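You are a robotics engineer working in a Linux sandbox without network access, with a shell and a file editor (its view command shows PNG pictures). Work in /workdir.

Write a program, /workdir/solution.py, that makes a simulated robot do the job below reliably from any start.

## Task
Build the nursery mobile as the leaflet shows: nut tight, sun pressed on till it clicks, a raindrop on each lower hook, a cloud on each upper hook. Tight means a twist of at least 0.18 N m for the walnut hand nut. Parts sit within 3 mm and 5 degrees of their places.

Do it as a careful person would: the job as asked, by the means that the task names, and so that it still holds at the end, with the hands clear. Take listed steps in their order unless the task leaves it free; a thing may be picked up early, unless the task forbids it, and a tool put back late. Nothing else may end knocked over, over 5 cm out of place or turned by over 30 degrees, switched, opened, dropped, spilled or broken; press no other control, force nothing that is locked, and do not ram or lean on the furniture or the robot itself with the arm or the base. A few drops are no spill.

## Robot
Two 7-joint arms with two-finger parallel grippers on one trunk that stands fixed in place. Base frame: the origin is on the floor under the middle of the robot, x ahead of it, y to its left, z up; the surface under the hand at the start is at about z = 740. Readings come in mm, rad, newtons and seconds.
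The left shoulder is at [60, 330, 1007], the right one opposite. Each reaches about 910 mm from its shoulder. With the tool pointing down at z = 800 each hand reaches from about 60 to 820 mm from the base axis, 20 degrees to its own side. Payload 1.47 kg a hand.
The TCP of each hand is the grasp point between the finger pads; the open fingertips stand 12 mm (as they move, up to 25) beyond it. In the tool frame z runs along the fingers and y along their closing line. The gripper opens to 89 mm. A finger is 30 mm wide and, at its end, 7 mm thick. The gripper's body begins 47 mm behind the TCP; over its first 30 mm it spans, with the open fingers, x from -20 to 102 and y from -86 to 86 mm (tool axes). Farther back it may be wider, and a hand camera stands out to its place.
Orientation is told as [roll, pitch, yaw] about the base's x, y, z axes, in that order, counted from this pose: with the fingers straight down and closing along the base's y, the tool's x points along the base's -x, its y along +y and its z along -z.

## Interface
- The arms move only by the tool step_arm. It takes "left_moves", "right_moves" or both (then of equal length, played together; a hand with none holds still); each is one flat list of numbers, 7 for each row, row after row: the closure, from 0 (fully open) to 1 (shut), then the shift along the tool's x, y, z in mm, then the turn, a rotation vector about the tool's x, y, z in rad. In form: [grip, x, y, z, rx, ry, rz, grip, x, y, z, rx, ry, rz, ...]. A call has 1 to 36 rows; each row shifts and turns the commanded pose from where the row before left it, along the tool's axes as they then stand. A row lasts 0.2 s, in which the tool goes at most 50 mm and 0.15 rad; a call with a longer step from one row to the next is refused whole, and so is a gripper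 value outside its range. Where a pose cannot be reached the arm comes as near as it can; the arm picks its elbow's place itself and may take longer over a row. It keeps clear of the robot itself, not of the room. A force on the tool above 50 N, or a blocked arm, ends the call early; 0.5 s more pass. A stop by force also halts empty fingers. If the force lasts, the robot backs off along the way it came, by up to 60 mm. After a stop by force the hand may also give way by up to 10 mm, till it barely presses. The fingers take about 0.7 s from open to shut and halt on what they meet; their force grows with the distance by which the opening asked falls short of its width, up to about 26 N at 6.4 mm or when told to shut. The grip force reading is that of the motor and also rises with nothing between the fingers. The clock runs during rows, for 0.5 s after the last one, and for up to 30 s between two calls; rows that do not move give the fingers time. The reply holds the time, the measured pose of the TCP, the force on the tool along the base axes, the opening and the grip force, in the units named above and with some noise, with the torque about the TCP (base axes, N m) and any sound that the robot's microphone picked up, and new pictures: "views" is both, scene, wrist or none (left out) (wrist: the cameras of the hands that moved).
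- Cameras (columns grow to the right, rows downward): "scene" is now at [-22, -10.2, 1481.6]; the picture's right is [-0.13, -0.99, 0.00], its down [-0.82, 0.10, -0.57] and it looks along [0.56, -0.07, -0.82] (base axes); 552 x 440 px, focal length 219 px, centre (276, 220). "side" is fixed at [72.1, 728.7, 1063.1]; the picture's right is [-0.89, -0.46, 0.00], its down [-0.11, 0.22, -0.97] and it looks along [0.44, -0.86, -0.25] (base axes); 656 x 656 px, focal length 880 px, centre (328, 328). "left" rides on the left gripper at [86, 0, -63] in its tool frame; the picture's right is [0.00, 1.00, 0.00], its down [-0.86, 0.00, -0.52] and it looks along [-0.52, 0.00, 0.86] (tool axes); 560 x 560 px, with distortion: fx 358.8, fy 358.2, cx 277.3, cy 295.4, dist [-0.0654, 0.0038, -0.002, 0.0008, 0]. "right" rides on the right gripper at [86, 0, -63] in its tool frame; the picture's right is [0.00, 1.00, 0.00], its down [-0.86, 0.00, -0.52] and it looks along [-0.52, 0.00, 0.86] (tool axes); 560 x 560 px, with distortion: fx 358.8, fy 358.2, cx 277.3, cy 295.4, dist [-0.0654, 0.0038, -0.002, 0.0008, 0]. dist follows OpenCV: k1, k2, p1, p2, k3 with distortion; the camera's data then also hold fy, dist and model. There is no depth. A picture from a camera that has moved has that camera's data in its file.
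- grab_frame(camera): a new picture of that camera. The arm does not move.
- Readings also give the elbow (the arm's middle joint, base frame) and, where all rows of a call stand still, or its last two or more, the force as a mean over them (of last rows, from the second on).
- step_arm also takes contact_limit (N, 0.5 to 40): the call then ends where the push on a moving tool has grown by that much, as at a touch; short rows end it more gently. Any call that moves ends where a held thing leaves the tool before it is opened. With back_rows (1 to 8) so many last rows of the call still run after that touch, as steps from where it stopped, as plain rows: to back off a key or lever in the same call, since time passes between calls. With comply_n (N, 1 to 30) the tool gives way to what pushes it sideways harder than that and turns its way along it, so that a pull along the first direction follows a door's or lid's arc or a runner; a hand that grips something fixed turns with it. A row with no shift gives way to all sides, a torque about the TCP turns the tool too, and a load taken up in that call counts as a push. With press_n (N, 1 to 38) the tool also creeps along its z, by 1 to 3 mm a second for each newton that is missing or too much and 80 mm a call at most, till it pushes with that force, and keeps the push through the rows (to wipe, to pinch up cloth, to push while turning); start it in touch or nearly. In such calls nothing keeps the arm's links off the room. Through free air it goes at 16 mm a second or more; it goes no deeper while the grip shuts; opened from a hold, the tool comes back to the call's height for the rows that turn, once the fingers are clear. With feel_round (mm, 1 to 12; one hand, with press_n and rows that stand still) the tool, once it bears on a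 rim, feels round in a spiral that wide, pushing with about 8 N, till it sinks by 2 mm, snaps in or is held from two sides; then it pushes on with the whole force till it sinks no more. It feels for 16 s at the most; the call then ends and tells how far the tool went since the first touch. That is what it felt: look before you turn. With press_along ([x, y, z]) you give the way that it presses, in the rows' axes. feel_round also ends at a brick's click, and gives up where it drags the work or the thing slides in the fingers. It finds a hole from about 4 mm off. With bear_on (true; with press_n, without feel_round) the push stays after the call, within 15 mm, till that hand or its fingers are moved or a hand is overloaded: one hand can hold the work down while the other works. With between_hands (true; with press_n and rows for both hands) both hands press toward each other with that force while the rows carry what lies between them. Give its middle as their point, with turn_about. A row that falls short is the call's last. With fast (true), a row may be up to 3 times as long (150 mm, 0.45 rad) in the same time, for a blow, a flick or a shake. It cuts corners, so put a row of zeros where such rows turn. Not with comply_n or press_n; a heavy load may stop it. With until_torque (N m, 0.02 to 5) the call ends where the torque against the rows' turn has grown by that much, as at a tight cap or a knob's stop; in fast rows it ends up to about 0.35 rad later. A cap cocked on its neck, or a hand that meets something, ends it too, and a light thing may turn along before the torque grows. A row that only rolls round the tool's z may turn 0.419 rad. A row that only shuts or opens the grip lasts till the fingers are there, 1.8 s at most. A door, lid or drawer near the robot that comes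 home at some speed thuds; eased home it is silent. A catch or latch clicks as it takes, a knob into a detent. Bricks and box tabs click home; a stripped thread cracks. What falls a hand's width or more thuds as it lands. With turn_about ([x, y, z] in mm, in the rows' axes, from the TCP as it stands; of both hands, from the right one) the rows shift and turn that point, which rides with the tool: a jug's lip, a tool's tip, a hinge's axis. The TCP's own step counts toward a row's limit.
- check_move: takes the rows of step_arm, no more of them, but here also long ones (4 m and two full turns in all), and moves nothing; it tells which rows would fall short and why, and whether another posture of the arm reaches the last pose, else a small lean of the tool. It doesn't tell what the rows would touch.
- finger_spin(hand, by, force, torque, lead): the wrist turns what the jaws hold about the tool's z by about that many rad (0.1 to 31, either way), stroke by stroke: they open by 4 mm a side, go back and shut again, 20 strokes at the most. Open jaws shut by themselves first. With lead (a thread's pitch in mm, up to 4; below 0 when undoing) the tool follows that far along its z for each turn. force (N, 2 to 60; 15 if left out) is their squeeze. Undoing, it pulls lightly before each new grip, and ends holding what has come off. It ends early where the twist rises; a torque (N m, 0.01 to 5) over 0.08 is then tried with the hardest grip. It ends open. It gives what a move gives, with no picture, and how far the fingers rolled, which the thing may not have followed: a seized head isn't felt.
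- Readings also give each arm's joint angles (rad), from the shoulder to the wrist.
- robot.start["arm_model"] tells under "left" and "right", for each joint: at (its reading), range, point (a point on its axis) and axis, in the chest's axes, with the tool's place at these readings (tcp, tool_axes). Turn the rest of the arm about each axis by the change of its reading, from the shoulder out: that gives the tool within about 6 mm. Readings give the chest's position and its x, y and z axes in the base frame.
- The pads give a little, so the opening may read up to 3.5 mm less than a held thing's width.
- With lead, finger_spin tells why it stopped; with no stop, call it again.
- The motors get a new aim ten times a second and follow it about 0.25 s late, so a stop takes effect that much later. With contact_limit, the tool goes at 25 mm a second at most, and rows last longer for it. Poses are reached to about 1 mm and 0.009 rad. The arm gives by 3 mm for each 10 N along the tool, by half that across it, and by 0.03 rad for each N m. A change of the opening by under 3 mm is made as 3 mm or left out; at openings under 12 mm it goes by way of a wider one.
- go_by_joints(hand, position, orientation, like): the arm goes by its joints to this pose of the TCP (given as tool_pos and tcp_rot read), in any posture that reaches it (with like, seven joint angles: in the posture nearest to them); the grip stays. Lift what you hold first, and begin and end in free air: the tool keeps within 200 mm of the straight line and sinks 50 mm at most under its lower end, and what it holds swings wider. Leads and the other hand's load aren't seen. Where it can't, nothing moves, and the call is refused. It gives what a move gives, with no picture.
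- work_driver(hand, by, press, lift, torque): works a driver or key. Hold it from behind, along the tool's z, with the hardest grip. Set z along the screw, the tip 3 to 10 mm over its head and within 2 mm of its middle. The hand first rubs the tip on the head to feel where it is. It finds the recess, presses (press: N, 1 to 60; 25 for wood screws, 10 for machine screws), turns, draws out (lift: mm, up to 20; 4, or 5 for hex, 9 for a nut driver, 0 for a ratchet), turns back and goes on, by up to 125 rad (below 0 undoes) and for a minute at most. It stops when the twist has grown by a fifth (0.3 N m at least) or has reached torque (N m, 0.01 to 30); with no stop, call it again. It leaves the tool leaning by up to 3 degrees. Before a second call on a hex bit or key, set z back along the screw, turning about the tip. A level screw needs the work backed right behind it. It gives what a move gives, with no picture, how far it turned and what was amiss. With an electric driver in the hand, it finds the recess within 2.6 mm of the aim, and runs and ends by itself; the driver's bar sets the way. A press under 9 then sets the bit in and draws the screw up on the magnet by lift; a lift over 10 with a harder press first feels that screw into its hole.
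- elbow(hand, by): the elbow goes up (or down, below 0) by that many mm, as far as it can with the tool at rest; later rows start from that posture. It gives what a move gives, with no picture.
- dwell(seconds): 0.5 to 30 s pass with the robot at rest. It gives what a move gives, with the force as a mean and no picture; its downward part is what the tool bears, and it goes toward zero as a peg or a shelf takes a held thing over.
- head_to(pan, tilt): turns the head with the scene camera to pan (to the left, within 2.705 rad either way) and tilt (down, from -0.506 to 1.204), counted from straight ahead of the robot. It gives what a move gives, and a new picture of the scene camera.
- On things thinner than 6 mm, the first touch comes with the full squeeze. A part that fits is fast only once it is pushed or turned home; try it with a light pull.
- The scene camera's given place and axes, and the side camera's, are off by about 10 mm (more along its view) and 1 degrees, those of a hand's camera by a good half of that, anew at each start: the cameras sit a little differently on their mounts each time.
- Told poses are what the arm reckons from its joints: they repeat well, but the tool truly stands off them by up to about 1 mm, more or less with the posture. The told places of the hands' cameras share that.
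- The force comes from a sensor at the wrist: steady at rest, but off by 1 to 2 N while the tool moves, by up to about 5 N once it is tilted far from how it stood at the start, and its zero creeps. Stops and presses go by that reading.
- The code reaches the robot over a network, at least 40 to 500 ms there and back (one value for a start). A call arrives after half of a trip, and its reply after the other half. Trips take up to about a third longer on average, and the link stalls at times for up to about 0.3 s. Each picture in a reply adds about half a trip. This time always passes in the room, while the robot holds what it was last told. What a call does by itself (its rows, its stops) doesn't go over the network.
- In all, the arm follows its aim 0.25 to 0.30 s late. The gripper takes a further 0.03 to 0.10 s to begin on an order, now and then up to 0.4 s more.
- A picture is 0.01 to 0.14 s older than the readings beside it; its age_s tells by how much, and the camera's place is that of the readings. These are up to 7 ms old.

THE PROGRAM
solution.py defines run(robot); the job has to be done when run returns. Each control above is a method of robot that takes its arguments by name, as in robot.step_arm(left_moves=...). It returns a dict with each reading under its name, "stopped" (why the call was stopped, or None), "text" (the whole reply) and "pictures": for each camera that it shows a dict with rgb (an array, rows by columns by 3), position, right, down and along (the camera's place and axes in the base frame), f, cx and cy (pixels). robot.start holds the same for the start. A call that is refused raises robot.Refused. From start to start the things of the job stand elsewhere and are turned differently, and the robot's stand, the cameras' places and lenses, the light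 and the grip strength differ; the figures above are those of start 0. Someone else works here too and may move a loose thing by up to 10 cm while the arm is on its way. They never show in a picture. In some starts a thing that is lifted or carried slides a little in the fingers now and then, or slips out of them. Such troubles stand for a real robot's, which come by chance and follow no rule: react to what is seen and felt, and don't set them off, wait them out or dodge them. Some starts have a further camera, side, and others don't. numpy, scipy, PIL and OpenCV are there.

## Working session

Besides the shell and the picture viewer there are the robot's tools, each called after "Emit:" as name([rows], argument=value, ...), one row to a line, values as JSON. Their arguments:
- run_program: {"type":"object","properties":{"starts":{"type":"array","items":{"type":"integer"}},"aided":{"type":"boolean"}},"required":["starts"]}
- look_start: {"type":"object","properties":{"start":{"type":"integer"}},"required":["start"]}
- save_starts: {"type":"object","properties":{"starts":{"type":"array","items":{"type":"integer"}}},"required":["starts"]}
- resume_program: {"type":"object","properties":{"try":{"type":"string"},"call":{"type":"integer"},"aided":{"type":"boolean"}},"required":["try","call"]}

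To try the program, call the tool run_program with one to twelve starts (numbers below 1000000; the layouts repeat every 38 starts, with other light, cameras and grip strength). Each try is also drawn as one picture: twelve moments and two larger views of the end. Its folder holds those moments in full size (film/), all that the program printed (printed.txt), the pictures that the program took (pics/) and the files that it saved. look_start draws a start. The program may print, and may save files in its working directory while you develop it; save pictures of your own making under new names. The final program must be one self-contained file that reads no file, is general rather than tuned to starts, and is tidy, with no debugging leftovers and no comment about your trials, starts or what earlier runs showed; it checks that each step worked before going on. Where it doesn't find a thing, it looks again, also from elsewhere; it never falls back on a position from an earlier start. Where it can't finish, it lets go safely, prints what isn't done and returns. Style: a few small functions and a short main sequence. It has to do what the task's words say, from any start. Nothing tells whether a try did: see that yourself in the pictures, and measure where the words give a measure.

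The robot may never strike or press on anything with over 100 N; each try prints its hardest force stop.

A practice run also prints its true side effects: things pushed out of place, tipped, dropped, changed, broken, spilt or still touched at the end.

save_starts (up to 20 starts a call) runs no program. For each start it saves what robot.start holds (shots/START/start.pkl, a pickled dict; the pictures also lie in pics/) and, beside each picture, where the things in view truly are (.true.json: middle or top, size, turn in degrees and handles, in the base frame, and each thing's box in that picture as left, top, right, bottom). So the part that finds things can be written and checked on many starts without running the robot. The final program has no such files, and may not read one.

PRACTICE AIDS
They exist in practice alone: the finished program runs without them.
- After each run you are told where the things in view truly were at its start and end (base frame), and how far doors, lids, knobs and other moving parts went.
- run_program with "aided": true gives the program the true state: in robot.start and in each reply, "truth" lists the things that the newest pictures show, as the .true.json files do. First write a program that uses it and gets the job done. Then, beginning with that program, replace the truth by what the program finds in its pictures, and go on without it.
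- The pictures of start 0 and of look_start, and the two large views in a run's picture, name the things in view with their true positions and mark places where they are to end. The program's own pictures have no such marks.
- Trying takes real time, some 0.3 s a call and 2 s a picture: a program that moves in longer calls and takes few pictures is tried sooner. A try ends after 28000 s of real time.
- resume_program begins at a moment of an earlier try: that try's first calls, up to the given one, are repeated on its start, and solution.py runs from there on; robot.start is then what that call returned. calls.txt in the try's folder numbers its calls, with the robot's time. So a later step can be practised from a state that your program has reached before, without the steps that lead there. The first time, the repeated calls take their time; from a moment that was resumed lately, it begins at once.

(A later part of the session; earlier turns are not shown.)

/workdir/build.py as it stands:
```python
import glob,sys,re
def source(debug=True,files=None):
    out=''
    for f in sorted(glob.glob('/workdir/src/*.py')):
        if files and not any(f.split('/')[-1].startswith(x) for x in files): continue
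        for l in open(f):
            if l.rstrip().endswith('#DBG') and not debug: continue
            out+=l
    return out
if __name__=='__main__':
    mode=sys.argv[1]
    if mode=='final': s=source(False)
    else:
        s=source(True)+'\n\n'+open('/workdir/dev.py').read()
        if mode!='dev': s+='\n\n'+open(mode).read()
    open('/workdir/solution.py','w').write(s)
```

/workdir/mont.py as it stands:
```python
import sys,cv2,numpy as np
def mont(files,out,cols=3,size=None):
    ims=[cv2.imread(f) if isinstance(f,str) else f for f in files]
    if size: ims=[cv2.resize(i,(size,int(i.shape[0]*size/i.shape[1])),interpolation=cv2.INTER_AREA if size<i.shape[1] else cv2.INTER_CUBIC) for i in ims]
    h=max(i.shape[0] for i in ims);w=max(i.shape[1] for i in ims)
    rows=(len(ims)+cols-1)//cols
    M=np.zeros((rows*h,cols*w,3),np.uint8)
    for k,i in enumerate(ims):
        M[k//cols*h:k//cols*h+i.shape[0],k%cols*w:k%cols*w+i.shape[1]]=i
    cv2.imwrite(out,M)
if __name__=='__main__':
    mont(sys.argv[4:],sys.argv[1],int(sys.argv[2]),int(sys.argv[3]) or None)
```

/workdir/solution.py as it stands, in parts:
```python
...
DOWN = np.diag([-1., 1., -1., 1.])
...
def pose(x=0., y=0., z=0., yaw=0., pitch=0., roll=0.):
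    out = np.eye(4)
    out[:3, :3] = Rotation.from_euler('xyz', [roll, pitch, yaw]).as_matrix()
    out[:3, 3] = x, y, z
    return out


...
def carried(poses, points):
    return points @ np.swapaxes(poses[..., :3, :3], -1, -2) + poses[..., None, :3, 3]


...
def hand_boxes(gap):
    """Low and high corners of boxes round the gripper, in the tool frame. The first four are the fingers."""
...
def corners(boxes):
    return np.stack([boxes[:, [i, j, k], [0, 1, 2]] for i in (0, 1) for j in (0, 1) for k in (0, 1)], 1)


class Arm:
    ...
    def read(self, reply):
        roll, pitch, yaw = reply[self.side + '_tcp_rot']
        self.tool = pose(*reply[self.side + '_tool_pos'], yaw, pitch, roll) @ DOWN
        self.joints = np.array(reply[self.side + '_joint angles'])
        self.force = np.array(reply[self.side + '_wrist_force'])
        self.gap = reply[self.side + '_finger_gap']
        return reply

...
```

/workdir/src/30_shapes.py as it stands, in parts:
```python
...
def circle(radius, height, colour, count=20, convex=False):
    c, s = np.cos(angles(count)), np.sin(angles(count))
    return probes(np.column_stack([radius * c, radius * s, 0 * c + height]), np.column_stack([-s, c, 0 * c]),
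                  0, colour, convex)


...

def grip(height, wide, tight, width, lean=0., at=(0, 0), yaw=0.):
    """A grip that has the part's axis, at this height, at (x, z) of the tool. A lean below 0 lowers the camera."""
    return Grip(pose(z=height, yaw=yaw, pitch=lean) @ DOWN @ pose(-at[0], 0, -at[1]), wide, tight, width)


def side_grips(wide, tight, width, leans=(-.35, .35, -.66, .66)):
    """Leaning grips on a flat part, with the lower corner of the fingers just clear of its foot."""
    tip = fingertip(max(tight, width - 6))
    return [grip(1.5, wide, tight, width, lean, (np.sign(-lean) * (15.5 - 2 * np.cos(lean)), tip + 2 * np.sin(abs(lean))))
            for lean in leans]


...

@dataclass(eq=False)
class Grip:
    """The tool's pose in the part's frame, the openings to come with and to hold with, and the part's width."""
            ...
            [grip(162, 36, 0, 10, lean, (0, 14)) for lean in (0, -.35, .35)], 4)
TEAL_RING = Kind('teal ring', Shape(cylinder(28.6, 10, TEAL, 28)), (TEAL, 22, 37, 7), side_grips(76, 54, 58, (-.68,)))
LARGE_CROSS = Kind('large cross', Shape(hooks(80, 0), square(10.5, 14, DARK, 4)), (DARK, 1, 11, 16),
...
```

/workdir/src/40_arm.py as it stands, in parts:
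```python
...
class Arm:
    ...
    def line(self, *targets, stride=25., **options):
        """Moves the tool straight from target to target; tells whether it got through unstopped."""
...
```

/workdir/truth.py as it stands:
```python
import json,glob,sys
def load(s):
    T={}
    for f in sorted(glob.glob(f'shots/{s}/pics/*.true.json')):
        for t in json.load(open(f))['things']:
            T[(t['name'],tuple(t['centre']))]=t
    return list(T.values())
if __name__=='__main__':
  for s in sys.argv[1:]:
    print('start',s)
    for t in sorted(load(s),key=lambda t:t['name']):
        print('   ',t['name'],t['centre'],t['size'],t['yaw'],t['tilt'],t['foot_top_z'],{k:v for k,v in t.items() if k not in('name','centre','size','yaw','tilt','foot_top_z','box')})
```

View /workdir/start0/pics/000_side.png

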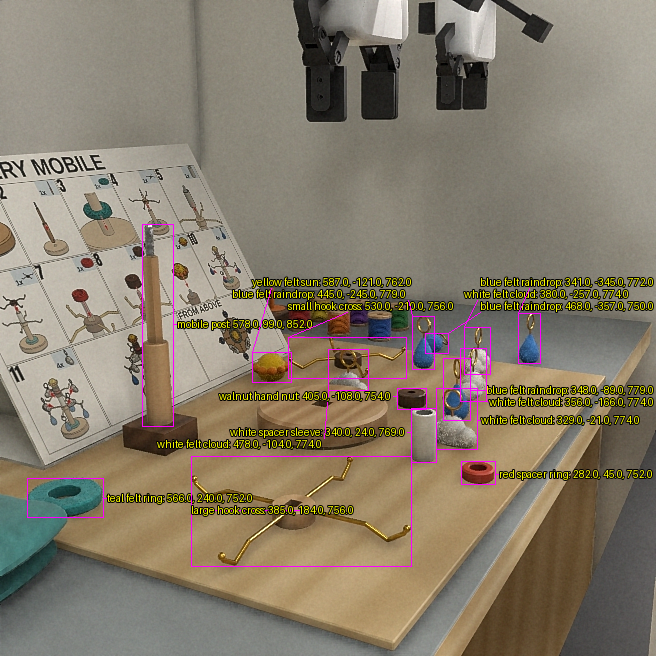

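View /workdir/start0/pics/000_scene.png

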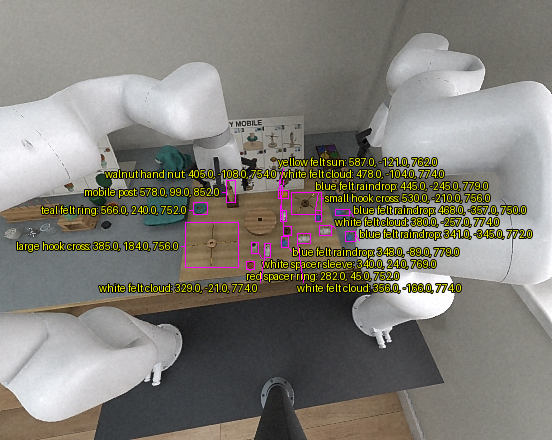

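```bash
cd /workdir && python truth.py 0 20 | cut -c1-150 && cat > lay.py <<'E'
import numpy as np,cv2
from truth import load
from mont import mont
COL={'blue felt raindrop':(255,80,0),'white felt cloud':(150,150,150),'teal felt ring':(140,140,0),'red spacer ring':(0,0,255),'yellow felt sun':(0,200,255),'mobile post':(0,60,120),'large hook cross':(0,140,180),'small hook cross':(0,100,120),'white spacer sleeve':(200,0,200),'walnut hand nut':(0,0,0)}
ims=[]
for s in range(38):
    T=load(s); post=[t for t in T if t['name']=='mobile post'][0]; b=np.array(post['centre'][:2])-[118,107]
    im=np.full((200,300,3),255,np.uint8); k=.38
    P=lambda p:(int(130-k*(p[1]-b[1])),int(90-k*(p[0]-b[0])))
    cv2.circle(im,P(b),int(60*k),(100,150,200),1)
    for t in T:
        c=np.array(t['centre'][:2]); col=COL[t['name']]
        if 'cross' in t['name']:
            r=95 if 'large' in t['name'] else 73
            for a in np.radians(t['yaw'])+np.arange(4)*np.pi/2+(0 if r==95 else np.pi/4): cv2.line(im,P(c),P(c+r*np.array([np.cos(a),np.sin(a)])),col,1)
        elif 'cloud' in t['name']:
            a=np.radians(t['yaw']); d=14*np.array([np.cos(a),np.sin(a)]); cv2.line(im,P(c-d),P(c+d),col,7)
        else: cv2.circle(im,P(c),int(k*t['size'][0]/2+.5),col,-1)
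        if t['tilt']>3: cv2.putText(im,str(t['tilt']),P(c),0,.35,(0,0,255),1)
    cv2.putText(im,f'{s} n{len(T)} {b.astype(int)}',(2,12),0,.4,(0,0,0),1); cv2.rectangle(im,(0,0),(299,199),(0,0,0))
    ims.append(im)
mont(ims,'v/a.png',6)
E
python lay.py
```

```text
start 0
    blue felt raindrop [348.0, -89.0, 779.0] [25.0, 25.0, 64.0] 128.0 0 [747.0, 811.0] {}
    blue felt raindrop [468.0, -357.0, 750.0] [25.0, 25.0, 64.0] 177.0 95 [729.0, 770.0] {}
    blue felt raindrop [445.0, -245.0, 779.0] [25.0, 25.0, 64.0] -19.0 0 [747.0, 811.0] {}
    blue felt raindrop [341.0, -345.0, 772.0] [25.0, 25.0, 64.0] 81.0 0 [740.0, 804.0] {}
    large hook cross [385.0, 184.0, 756.0] [195.0, 195.0, 17.0] -91.0 0 [747.0, 764.0] {}
    mobile post [578.0, 99.0, 852.0] [24.0, 24.0, 207.0] -91.0 0 [749.0, 956.0] {}
    red spacer ring [282.0, 45.0, 752.0] [28.0, 28.0, 10.0] -136.0 0 [747.0, 757.0] {}
    small hook cross [530.0, -210.0, 756.0] [108.0, 108.0, 18.0] -91.0 0 [746.0, 765.0] {}
    teal felt ring [566.0, 240.0, 752.0] [58.0, 58.0, 10.0] -91.0 0 [747.0, 757.0] {}
    walnut hand nut [405.0, -108.0, 754.0] [30.0, 30.0, 14.0] 173.0 0 [747.0, 761.0] {}
    white felt cloud [356.0, -166.0, 774.0] [48.0, 22.0, 55.0] -91.0 0 [747.0, 802.0] {}
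    white felt cloud [380.0, -257.0, 774.0] [48.0, 22.0, 55.0] -91.0 0 [747.0, 802.0] {}
    white felt cloud [329.0, -21.0, 774.0] [48.0, 22.0, 55.0] -9.0 0 [747.0, 802.0] {}
    white felt cloud [478.0, -104.0, 774.0] [48.0, 22.0, 55.0] 171.0 0 [747.0, 802.0] {}
    white spacer sleeve [340.0, 24.0, 769.0] [22.0, 22.0, 44.0] 79.0 0 [747.0, 791.0] {}
    yellow felt sun [587.0, -121.0, 762.0] [44.0, 44.0, 30.0] -91.0 0 [747.0, 777.0] {}
start 20
    blue felt raindrop [443.0, -39.0, 779.0] [25.0, 25.0, 64.0] -91.0 0 [747.0, 811.0] {}
    blue felt raindrop [450.0, 101.0, 779.0] [25.0, 25.0, 64.0] -83.0 0 [747.0, 811.0] {}
    blue felt raindrop [579.0, -113.0, 779.0] [25.0, 25.0, 64.0] 103.0 0 [747.0, 811.0] {}
    blue felt raindrop [459.0, -300.0, 748.0] [25.0, 25.0, 64.0] -11.0 102 [728.0, 768.0] {}
    large hook cross [535.0, 234.0, 756.0] [195.0, 195.0, 17.0] -91.0 0 [747.0, 764.0] {}
    mobile post [728.0, 149.0, 852.0] [24.0, 24.0, 207.0] -91.0 0 [749.0, 956.0] {}
    red spacer ring [512.0, 85.0, 752.0] [28.0, 28.0, 10.0] 152.0 0 [747.0, 757.0] {}
    small hook cross [680.0, -160.0, 756.0] [108.0, 108.0, 18.0] -91.0 0 [746.0, 765.0] {}
    teal felt ring [716.0, 290.0, 752.0] [58.0, 58.0, 10.0] -91.0 0 [747.0, 757.0] {}
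    walnut hand nut [441.0, -102.0, 754.0] [30.0, 30.0, 14.0] -147.0 0 [747.0, 761.0] {}
    white felt cloud [507.0, -16.0, 774.0] [48.0, 22.0, 55.0] -76.0 0 [747.0, 802.0] {}
    white felt cloud [514.0, -178.0, 774.0] [48.0, 22.0, 55.0] 174.0 0 [747.0, 802.0] {}
    white felt cloud [503.0, -128.0, 774.0] [48.0, 22.0, 55.0] 28.0 0 [747.0, 802.0] {}
    white felt cloud [589.0, -228.0, 774.0] [48.0, 22.0, 55.0] -52.0 0 [747.0, 802.0] {}
    white spacer sleeve [671.0, 223.0, 769.0] [22.0, 22.0, 44.0] -81.0 0 [747.0, 791.0] {}
    yellow felt sun [728.0, 51.0, 762.0] [44.0, 44.0, 30.0] 96.0 0 [747.0, 777.0] {}
```

View /workdir/v/a.png

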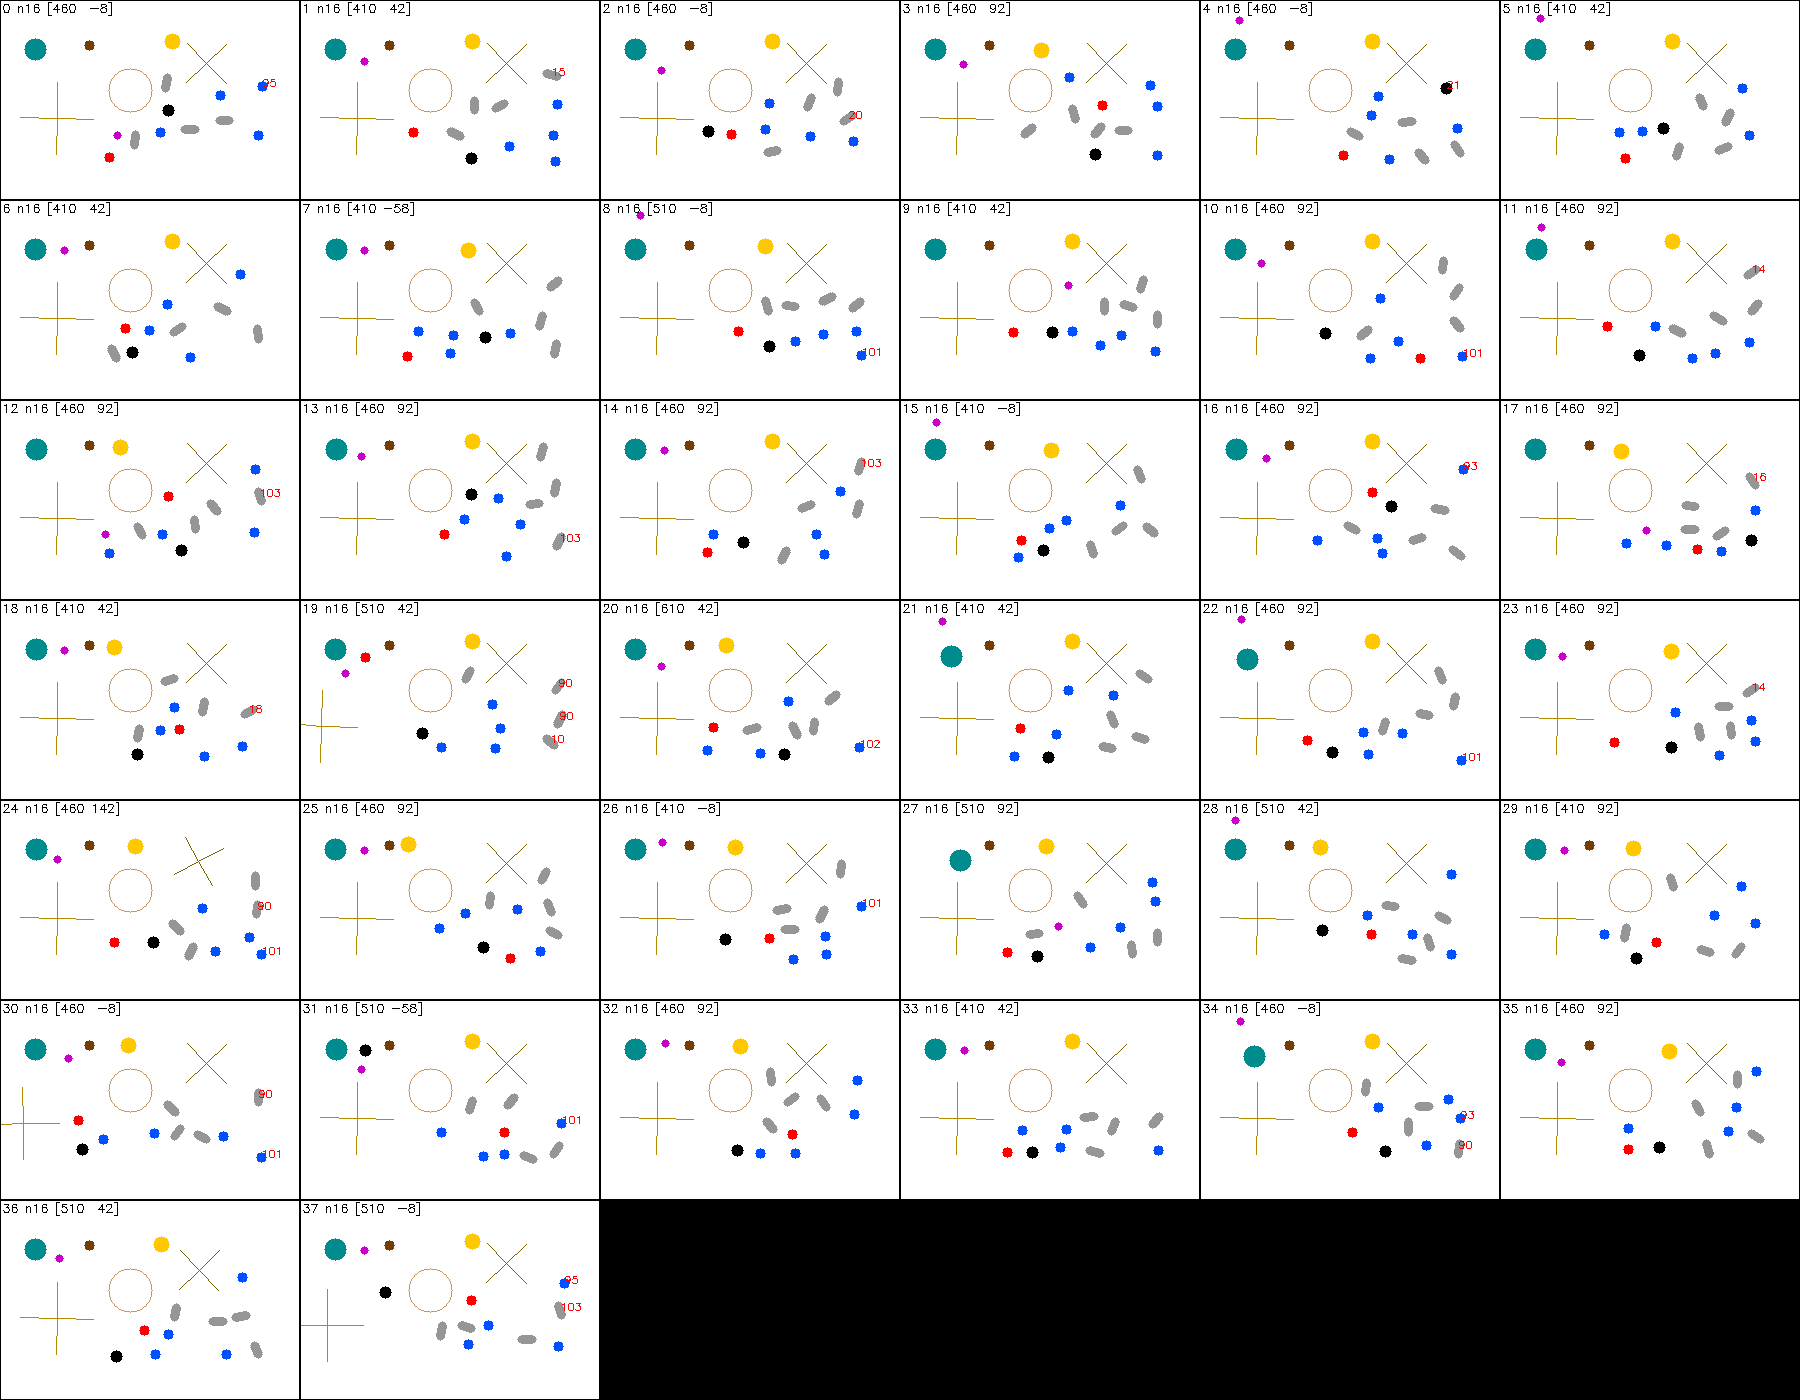

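```bash
cd /workdir && grep -rhoi "stopp[^\n]\{0,160\}" runs/*/printed.txt runs/*/calls.txt | sed 's/[0-9.]\+/N/g' | sort | uniq -c | sort -rn | head -30; grep -rhi "left the\|leaves\|slip" runs/*/printed.txt | head; cat lib0.py; head -5 runs/019_start0/calls.txt | cut -c1-300; ls runs/019_start0
```

```text
     46 stopped i
      7 stopped: the jaws are shut, a
      7 stopped', 'text', 'time', 'chest positio
      3 stopped (right ha
      2 stopped: the twist at the wrist rose to the torque asked for']
      2 stopped': 
      1 stopped', 'text', 'time', 'the right tool we
      1 stopped', 'text', 'time', 'left_tool_pos', 'left_tcp_rot', 'left_wrist_force', 'left_mome
STOP stopped in row 20 (left hand): the held thing left the tool; the commanded pose is now the measured one
STOP stopped in row 4 (right hand): the held thing left the tool; the commanded pose is now the measured one
import numpy as np, cv2, os, time, pickle
from scipy.spatial.transform import Rotation as Rot
R0=np.diag([-1.,1,-1])
def rot(rpy): return Rot.from_euler('xyz',rpy).as_matrix()@R0
def rpy(R): return Rot.from_matrix(R@R0).as_euler('xyz')
class Arm:
    def __init__(s,robot,side):
        s.robot,s.side=robot,side; s.read(robot.start); s.grip=0.
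    def read(s,r):
        s.r=r; s.p=np.array(r[s.side+'_tool_pos'],float); s.R=rot(r[s.side+'_tcp_rot'])
        s.F=np.array(r[s.side+'_wrist_force']); s.M=np.array(r[s.side+'_moment']); s.gap=r[s.side+'_finger_gap']; s.q=np.array(r[s.side+'_joint angles'])
        return r
    def rows(s,ways,step=45,turn=.14,grip=None):
        p,R=s.p,s.R; out=[]
        g=s.grip if grip is None else grip
        for p1,R1 in ways:
            p1=np.array(p1,float); R1=R if R1 is None else R1
            w=Rot.from_matrix(R.T@R1).as_rotvec()
            n=max(1,int(np.ceil(max(np.linalg.norm(p1-p)/step,np.linalg.norm(w)/turn))))
            d=(p1-p)/n
            for i in range(n):
                out.append([g,*(R.T@d),*(w/n)]); R=R@Rot.from_rotvec(w/n).as_matrix()
            p=p1
        return out
    def play(s,rows,**k):
        for i in range(0,len(rows),36):
            last=i+36>=len(rows)
            kk={a:b for a,b in k.items() if last or a!='views'}
            r=s.read(s.robot.step_arm(**{s.side+'_moves':[float(x) for row in rows[i:i+36] for x in row]},**kk))
            if r['stopped']: print('STOP',r['stopped']); break
        s.grip=rows[-1][0]
        return r
    def go(s,p,R=None,step=45,turn=.14,grip=None,**k):
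        return s.play(s.rows([(p,R)],step,turn,grip),**k)
    def set(s,g,n=1,**k):
        return s.play([[g,0,0,0,0,0,0]]*n,**k)
    def cam_pose(s,target,dist,R):
        along=R@np.array([-.519,0,.855])
        return np.array(target,float)-along*dist-R@np.array([86,0,-63.])
from kin0 import Kin
def jgo(s,p,R,pref=-.3):
    k=Kin(s.robot.start['arm_model'][s.side]) if not hasattr(s,'k') else s.k
    q=k.best(p,R,s.q,pref)
    try:
        r=s.read(s.robot.go_by_joints(hand=s.side,position=[float(v) for v in p],orientation=[float(v) for v in rpy(R)],like=[float(v) for v in q]))
    except s.robot.Refused as e:
        print("REFUSED",p,e); raise
    print('jgo',np.round(p),np.round(s.p-p,1),np.round(q,2),np.round(s.q-q,2),r['time'],r['stopped'])
    return r
Arm.jgo=jgo
1 5.0 s go_by_joints
2 7.3 s go_by_joints
3 9.3 s step_arm
4 10.6 s step_arm
5 11.4 s step_arm
calls.txt
film
film.png
log.pkl
pics
printed.txt
solution.py
```

```bash
cd /workdir && cp -r src /tmp/src_ctx4 && python - <<'E'
import re
p='src/30_shapes.py'; s=open(p).read()
a=s.index('def grip(height'); b=s.index('@dataclass(eq=False)\nclass Grip')
s=s[:a]+'''def grip(height, wide, tight, width, lean=0., at=(0, 0), yaw=0., roll=0.):
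    """A grip that has the part's axis, at this height, at (x, z) of the tool. A lean below 0 lowers the camera."""
    tool = pose(z=height, yaw=yaw) @ pose(roll=roll) @ pose(pitch=lean) @ DOWN @ pose(-at[0], 0, -at[1])
    return Grip(tool, wide, tight, width)


def eye_grips(height):
    return [grip(height, 36, 17.5, 20.9, lean, (0, 14), np.pi / 2, roll)
            for roll in (0, .25, -.25) for lean in (-.3, -.15, -.5, .3, .55)]


'''+s[b:]
s=s.replace("side_grips(76, 54, 58, (-.68,))","[grip(5, 76, 54, 58, -.68, (8, 17))]")
open(p,'w').write(s)
E
grep -n "teal\|TEAL" -r runs/0*/solution.py | grep -v "^runs/02" | head; python - <<'E'
import sys; sys.path.insert(0,'/workdir')
import build
exec(build.source(files=['10','20','30']))
g=TEAL_RING.grips[0]
for gap in (76,58,54):
    print(gap, carried(g.tool,corners(hand_boxes(gap)).reshape(-1,3))[:,2].reshape(-1,8).min(1).round(1))
E
```

```text
runs/007_start0/solution.py:19:    look(L,'teal',[566,240,757],160,.54,-.3)
runs/008_start0/solution.py:27:    L.jgo(t+[0,0,150],Rv,0); L.set(G(72)); L.go(t+[0,0,15],Rv); L.go(t,Rv,step=3,contact_limit=3); snap(L,'teal pre'); side()
runs/008_start0/solution.py:28:    L.set(G(55)); snap(L,'teal shut')
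runs/008_start0/solution.py:29:    L.go(t+[0,0,240],Rv); t=np.array([bx,by,985.])-Rv@[8,0,17]; L.jgo(t,Rv,0); snap(L,'teal above')
runs/008_start0/solution.py:30:    L.go(t-[0,0,115],Rv,step=10,contact_limit=3); say(L,'teal mid')
runs/008_start0/solution.py:31:    L.go(t-[0,0,209],Rv,step=4,contact_limit=3); snap(L,'teal down'); side()
runs/008_start0/solution.py:32:    L.set(G(70)); L.go(L.p+[-60,0,60],Rv); snap(L,'teal off'); L.go(L.p+[0,0,150],Rv)
76 [  0.5   0.5   9.    9.   42.1  42.2 102.   -2.7  39. ]
58 [ -3.   -3.    5.5   5.5  42.1  42.2 102.   -2.7  39. ]
54 [ -3.6  -3.6   5.    5.   42.1  42.2 102.   -2.7  39. ]
```

```bash
cd /workdir && sed -n 15,45p runs/008_start0/solution.py; grep -i "teal\|STOP" runs/008_start0/printed.txt | cut -c1-220; sed -n 1,200p runs/019_start0/solution.py | tail -32
```

```text
    bx,by,ya=460.05,-8.1,-.024
    R.jgo([400,-330,1080],rot([0,0,-1.5]),0)
    Rv=rot([0,0,ya])
    L.jgo([578,99,1030],Rv,0); L.set(G(30)); L.go([578,99,925],Rv); L.go([578,99,925],Rv); snap(L,'pre')
    L.set(1); say(L,'shut')
    L.go([578,99,985],Rv,step=10); snap(L,'lift')
    L.go([bx,by,985],Rv,step=20); L.go([bx,by,952],Rv,step=20);L.go([bx,by,952],Rv); snap(L,'above');side()
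    L.go([bx,by,926],Rv,step=2,contact_limit=4); snap(L,'in')
    L.set(1,4,press_n=10); say(L,'press')
    L.set(G(30)); say(L,'open'); L.go([bx,by,1030],Rv); side()
    # felt ring
    Rv=rot([0,-.68,0]); t=np.array([566,240,752.])-Rv@[8,0,17]
    L.jgo(t+[0,0,150],Rv,0); L.set(G(72)); L.go(t+[0,0,15],Rv); L.go(t,Rv,step=3,contact_limit=3); snap(L,'teal pre'); side()
    L.set(G(55)); snap(L,'teal shut')
    L.go(t+[0,0,240],Rv); t=np.array([bx,by,985.])-Rv@[8,0,17]; L.jgo(t,Rv,0); snap(L,'teal above')
    L.go(t-[0,0,115],Rv,step=10,contact_limit=3); say(L,'teal mid')
    L.go(t-[0,0,209],Rv,step=4,contact_limit=3); snap(L,'teal down'); side()
    L.set(G(70)); L.go(L.p+[-60,0,60],Rv); snap(L,'teal off'); L.go(L.p+[0,0,150],Rv)
    # large cross
    Rv=rot([0,0,ya+np.pi/4]); t=np.array([385,183.4,773.])
    L.jgo(t+[0,0,100],Rv,0); L.set(G(46)); L.go(t+[0,0,15],Rv); L.go(t,Rv,step=3,contact_limit=3); snap(L,'cross pre')
    L.set(1); snap(L,'cross shut')
    L.go(t+[0,0,230],Rv); t=np.array([bx,by,992.]); L.jgo(t,Rv,0); L.go(t,Rv); snap(L,'cross above'); side()
    L.go(t-[0,0,74],Rv,step=2.5,contact_limit=4); snap(L,'cross down'); side()
    L.set(G(46)); say(L,'open'); L.go(t+[0,0,40],Rv); snap(L,'off'); side()
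STOP stopped in row 6 (left hand): the force on the tool changed by as much as was asked; the commanded pose now lies on the row's line, as far along as the tool got
teal pre p [560.2 239.9 770.6] rot [-0.002, -0.674, -0.003] F [ 0.3 -0.3 -0.5] M [ 0.03 -0.03  0.03] gap 72.1 0.1 None ["left joints allow a turn about the tool's z of: [3.316, -5.061]"]
teal shut p [560.5 239.7 773.4] rot [0.0, -0.681, -0.002] F [-0.4  0.9  5.2] M [ 0.01 -0.05  0.  ] gap 55.6 2.8 None ["left joints allow a turn about the tool's z of: [3.316, -5.061]"]
teal above p [ 455.8   -8.2 1003.2] rot [-0.002, -0.677, 0.0] F [-0.2  0.  -1.3] M [-0.01 -0.12  0.  ] gap 54.9 1.0 None ["left joints allow a turn about the tool's z of: [1.222, -4.712]"]
teal mid p [455.7  -7.7 888.6] rot [-0.002, -0.677, 0.0] F [ 0.2 -0.2 -0.9] M [ 0.02 -0.06  0.03] gap 54.9 0.3 None ["left joints allow a turn about the tool's z of: [1.571, -4.363]"]
STOP stopped in row 20 (left hand): the held thing left the tool; the commanded pose is now the measured one
teal down p [455.8  -7.7 809.3] rot [-0.003, -0.686, 0.002] F [ 0.1 -0.4 -1.3] M [ 0.04 -0.08  0.03] gap 54.9 0.6 None ["left joints allow a turn about the tool's z of: [1.92, -4.014]"]
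teal off p [395.8  -7.7 869.1] rot [0.003, -0.681, -0.005] F [-0.1  0.2 -1.3] M [-0.02 -0.12 -0.01] gap 69.6 0.1 None ["left joints allow a turn about the tool's z of: [1.745, -4.189]"]
import os,sys,pickle
def run(robot):
    sys.path.insert(0,'/workdir')
    from hdr import setup,rot,np,Rot
    L,R,say,snap,side,G=setup(robot)
    R.grip=G(37); p=R.p.copy(); Rv=rot([0,0,-.4]); off=p[2]-950.4
    R.set(G(56),4); snap(R,'open'); side()
    R.go([p[0],p[1],1030],Rv); R.set(1); snap(R,'shut')
    R.go([p[0],p[1],990],Rv,step=2,contact_limit=2); say(R,'touch')
    for n in (6,10,14,18,24,30):
        R.set(1,5,press_n=n); say(R,'press %d'%n); print([k for k in R.r if not k.startswith(('left','right'))])
    R.go(R.p+[0,0,40]); snap(R,'after'); side()
    R.go([p[0],p[1],990],Rv,step=2,contact_limit=1.5); say(R,'touch')
    R.go(R.p+[0,0,60]); side()
```

```bash
cd /workdir && python - <<'E'
import pickle,cv2,numpy as np
from mont import mont
D=pickle.load(open('runs/008_start0/log.pkl','rb'))
ims=[]
for l in D:
    if 'teal' in l['tag'] or 'cross' in l['tag'] or l['tag'] in('above','in','off'):
        im=np.ascontiguousarray(l['pic']['rgb'][...,::-1]); cv2.putText(im,l['tag'],(5,20),0,.7,(0,0,255),2); ims.append(im)
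print(len(ims)); mont(ims,'v/a.png',4,450)
E
ls runs/008_start0/pics | head -40
```

```text
12
000_left.json
000_left.png
000_right.json
000_right.png
000_scene.json
000_scene.png
000_side.json
000_side.png
007_left.json
007_left.png
011_left.json
011_left.png
016_left.json
016_left.png
017_side.json
017_side.png
020_left.json
020_left.png
025_side.json
025_side.png
031_left.json
031_left.png
032_side.json
032_side.png
034_left.json
034_left.png
038_left.json
038_left.png
042_left.json
042_left.png
044_side.json
044_side.png
047_left.json
047_left.png
055_left.json
055_left.png
057_left.json
057_left.png
062_left.json
062_left.png
```

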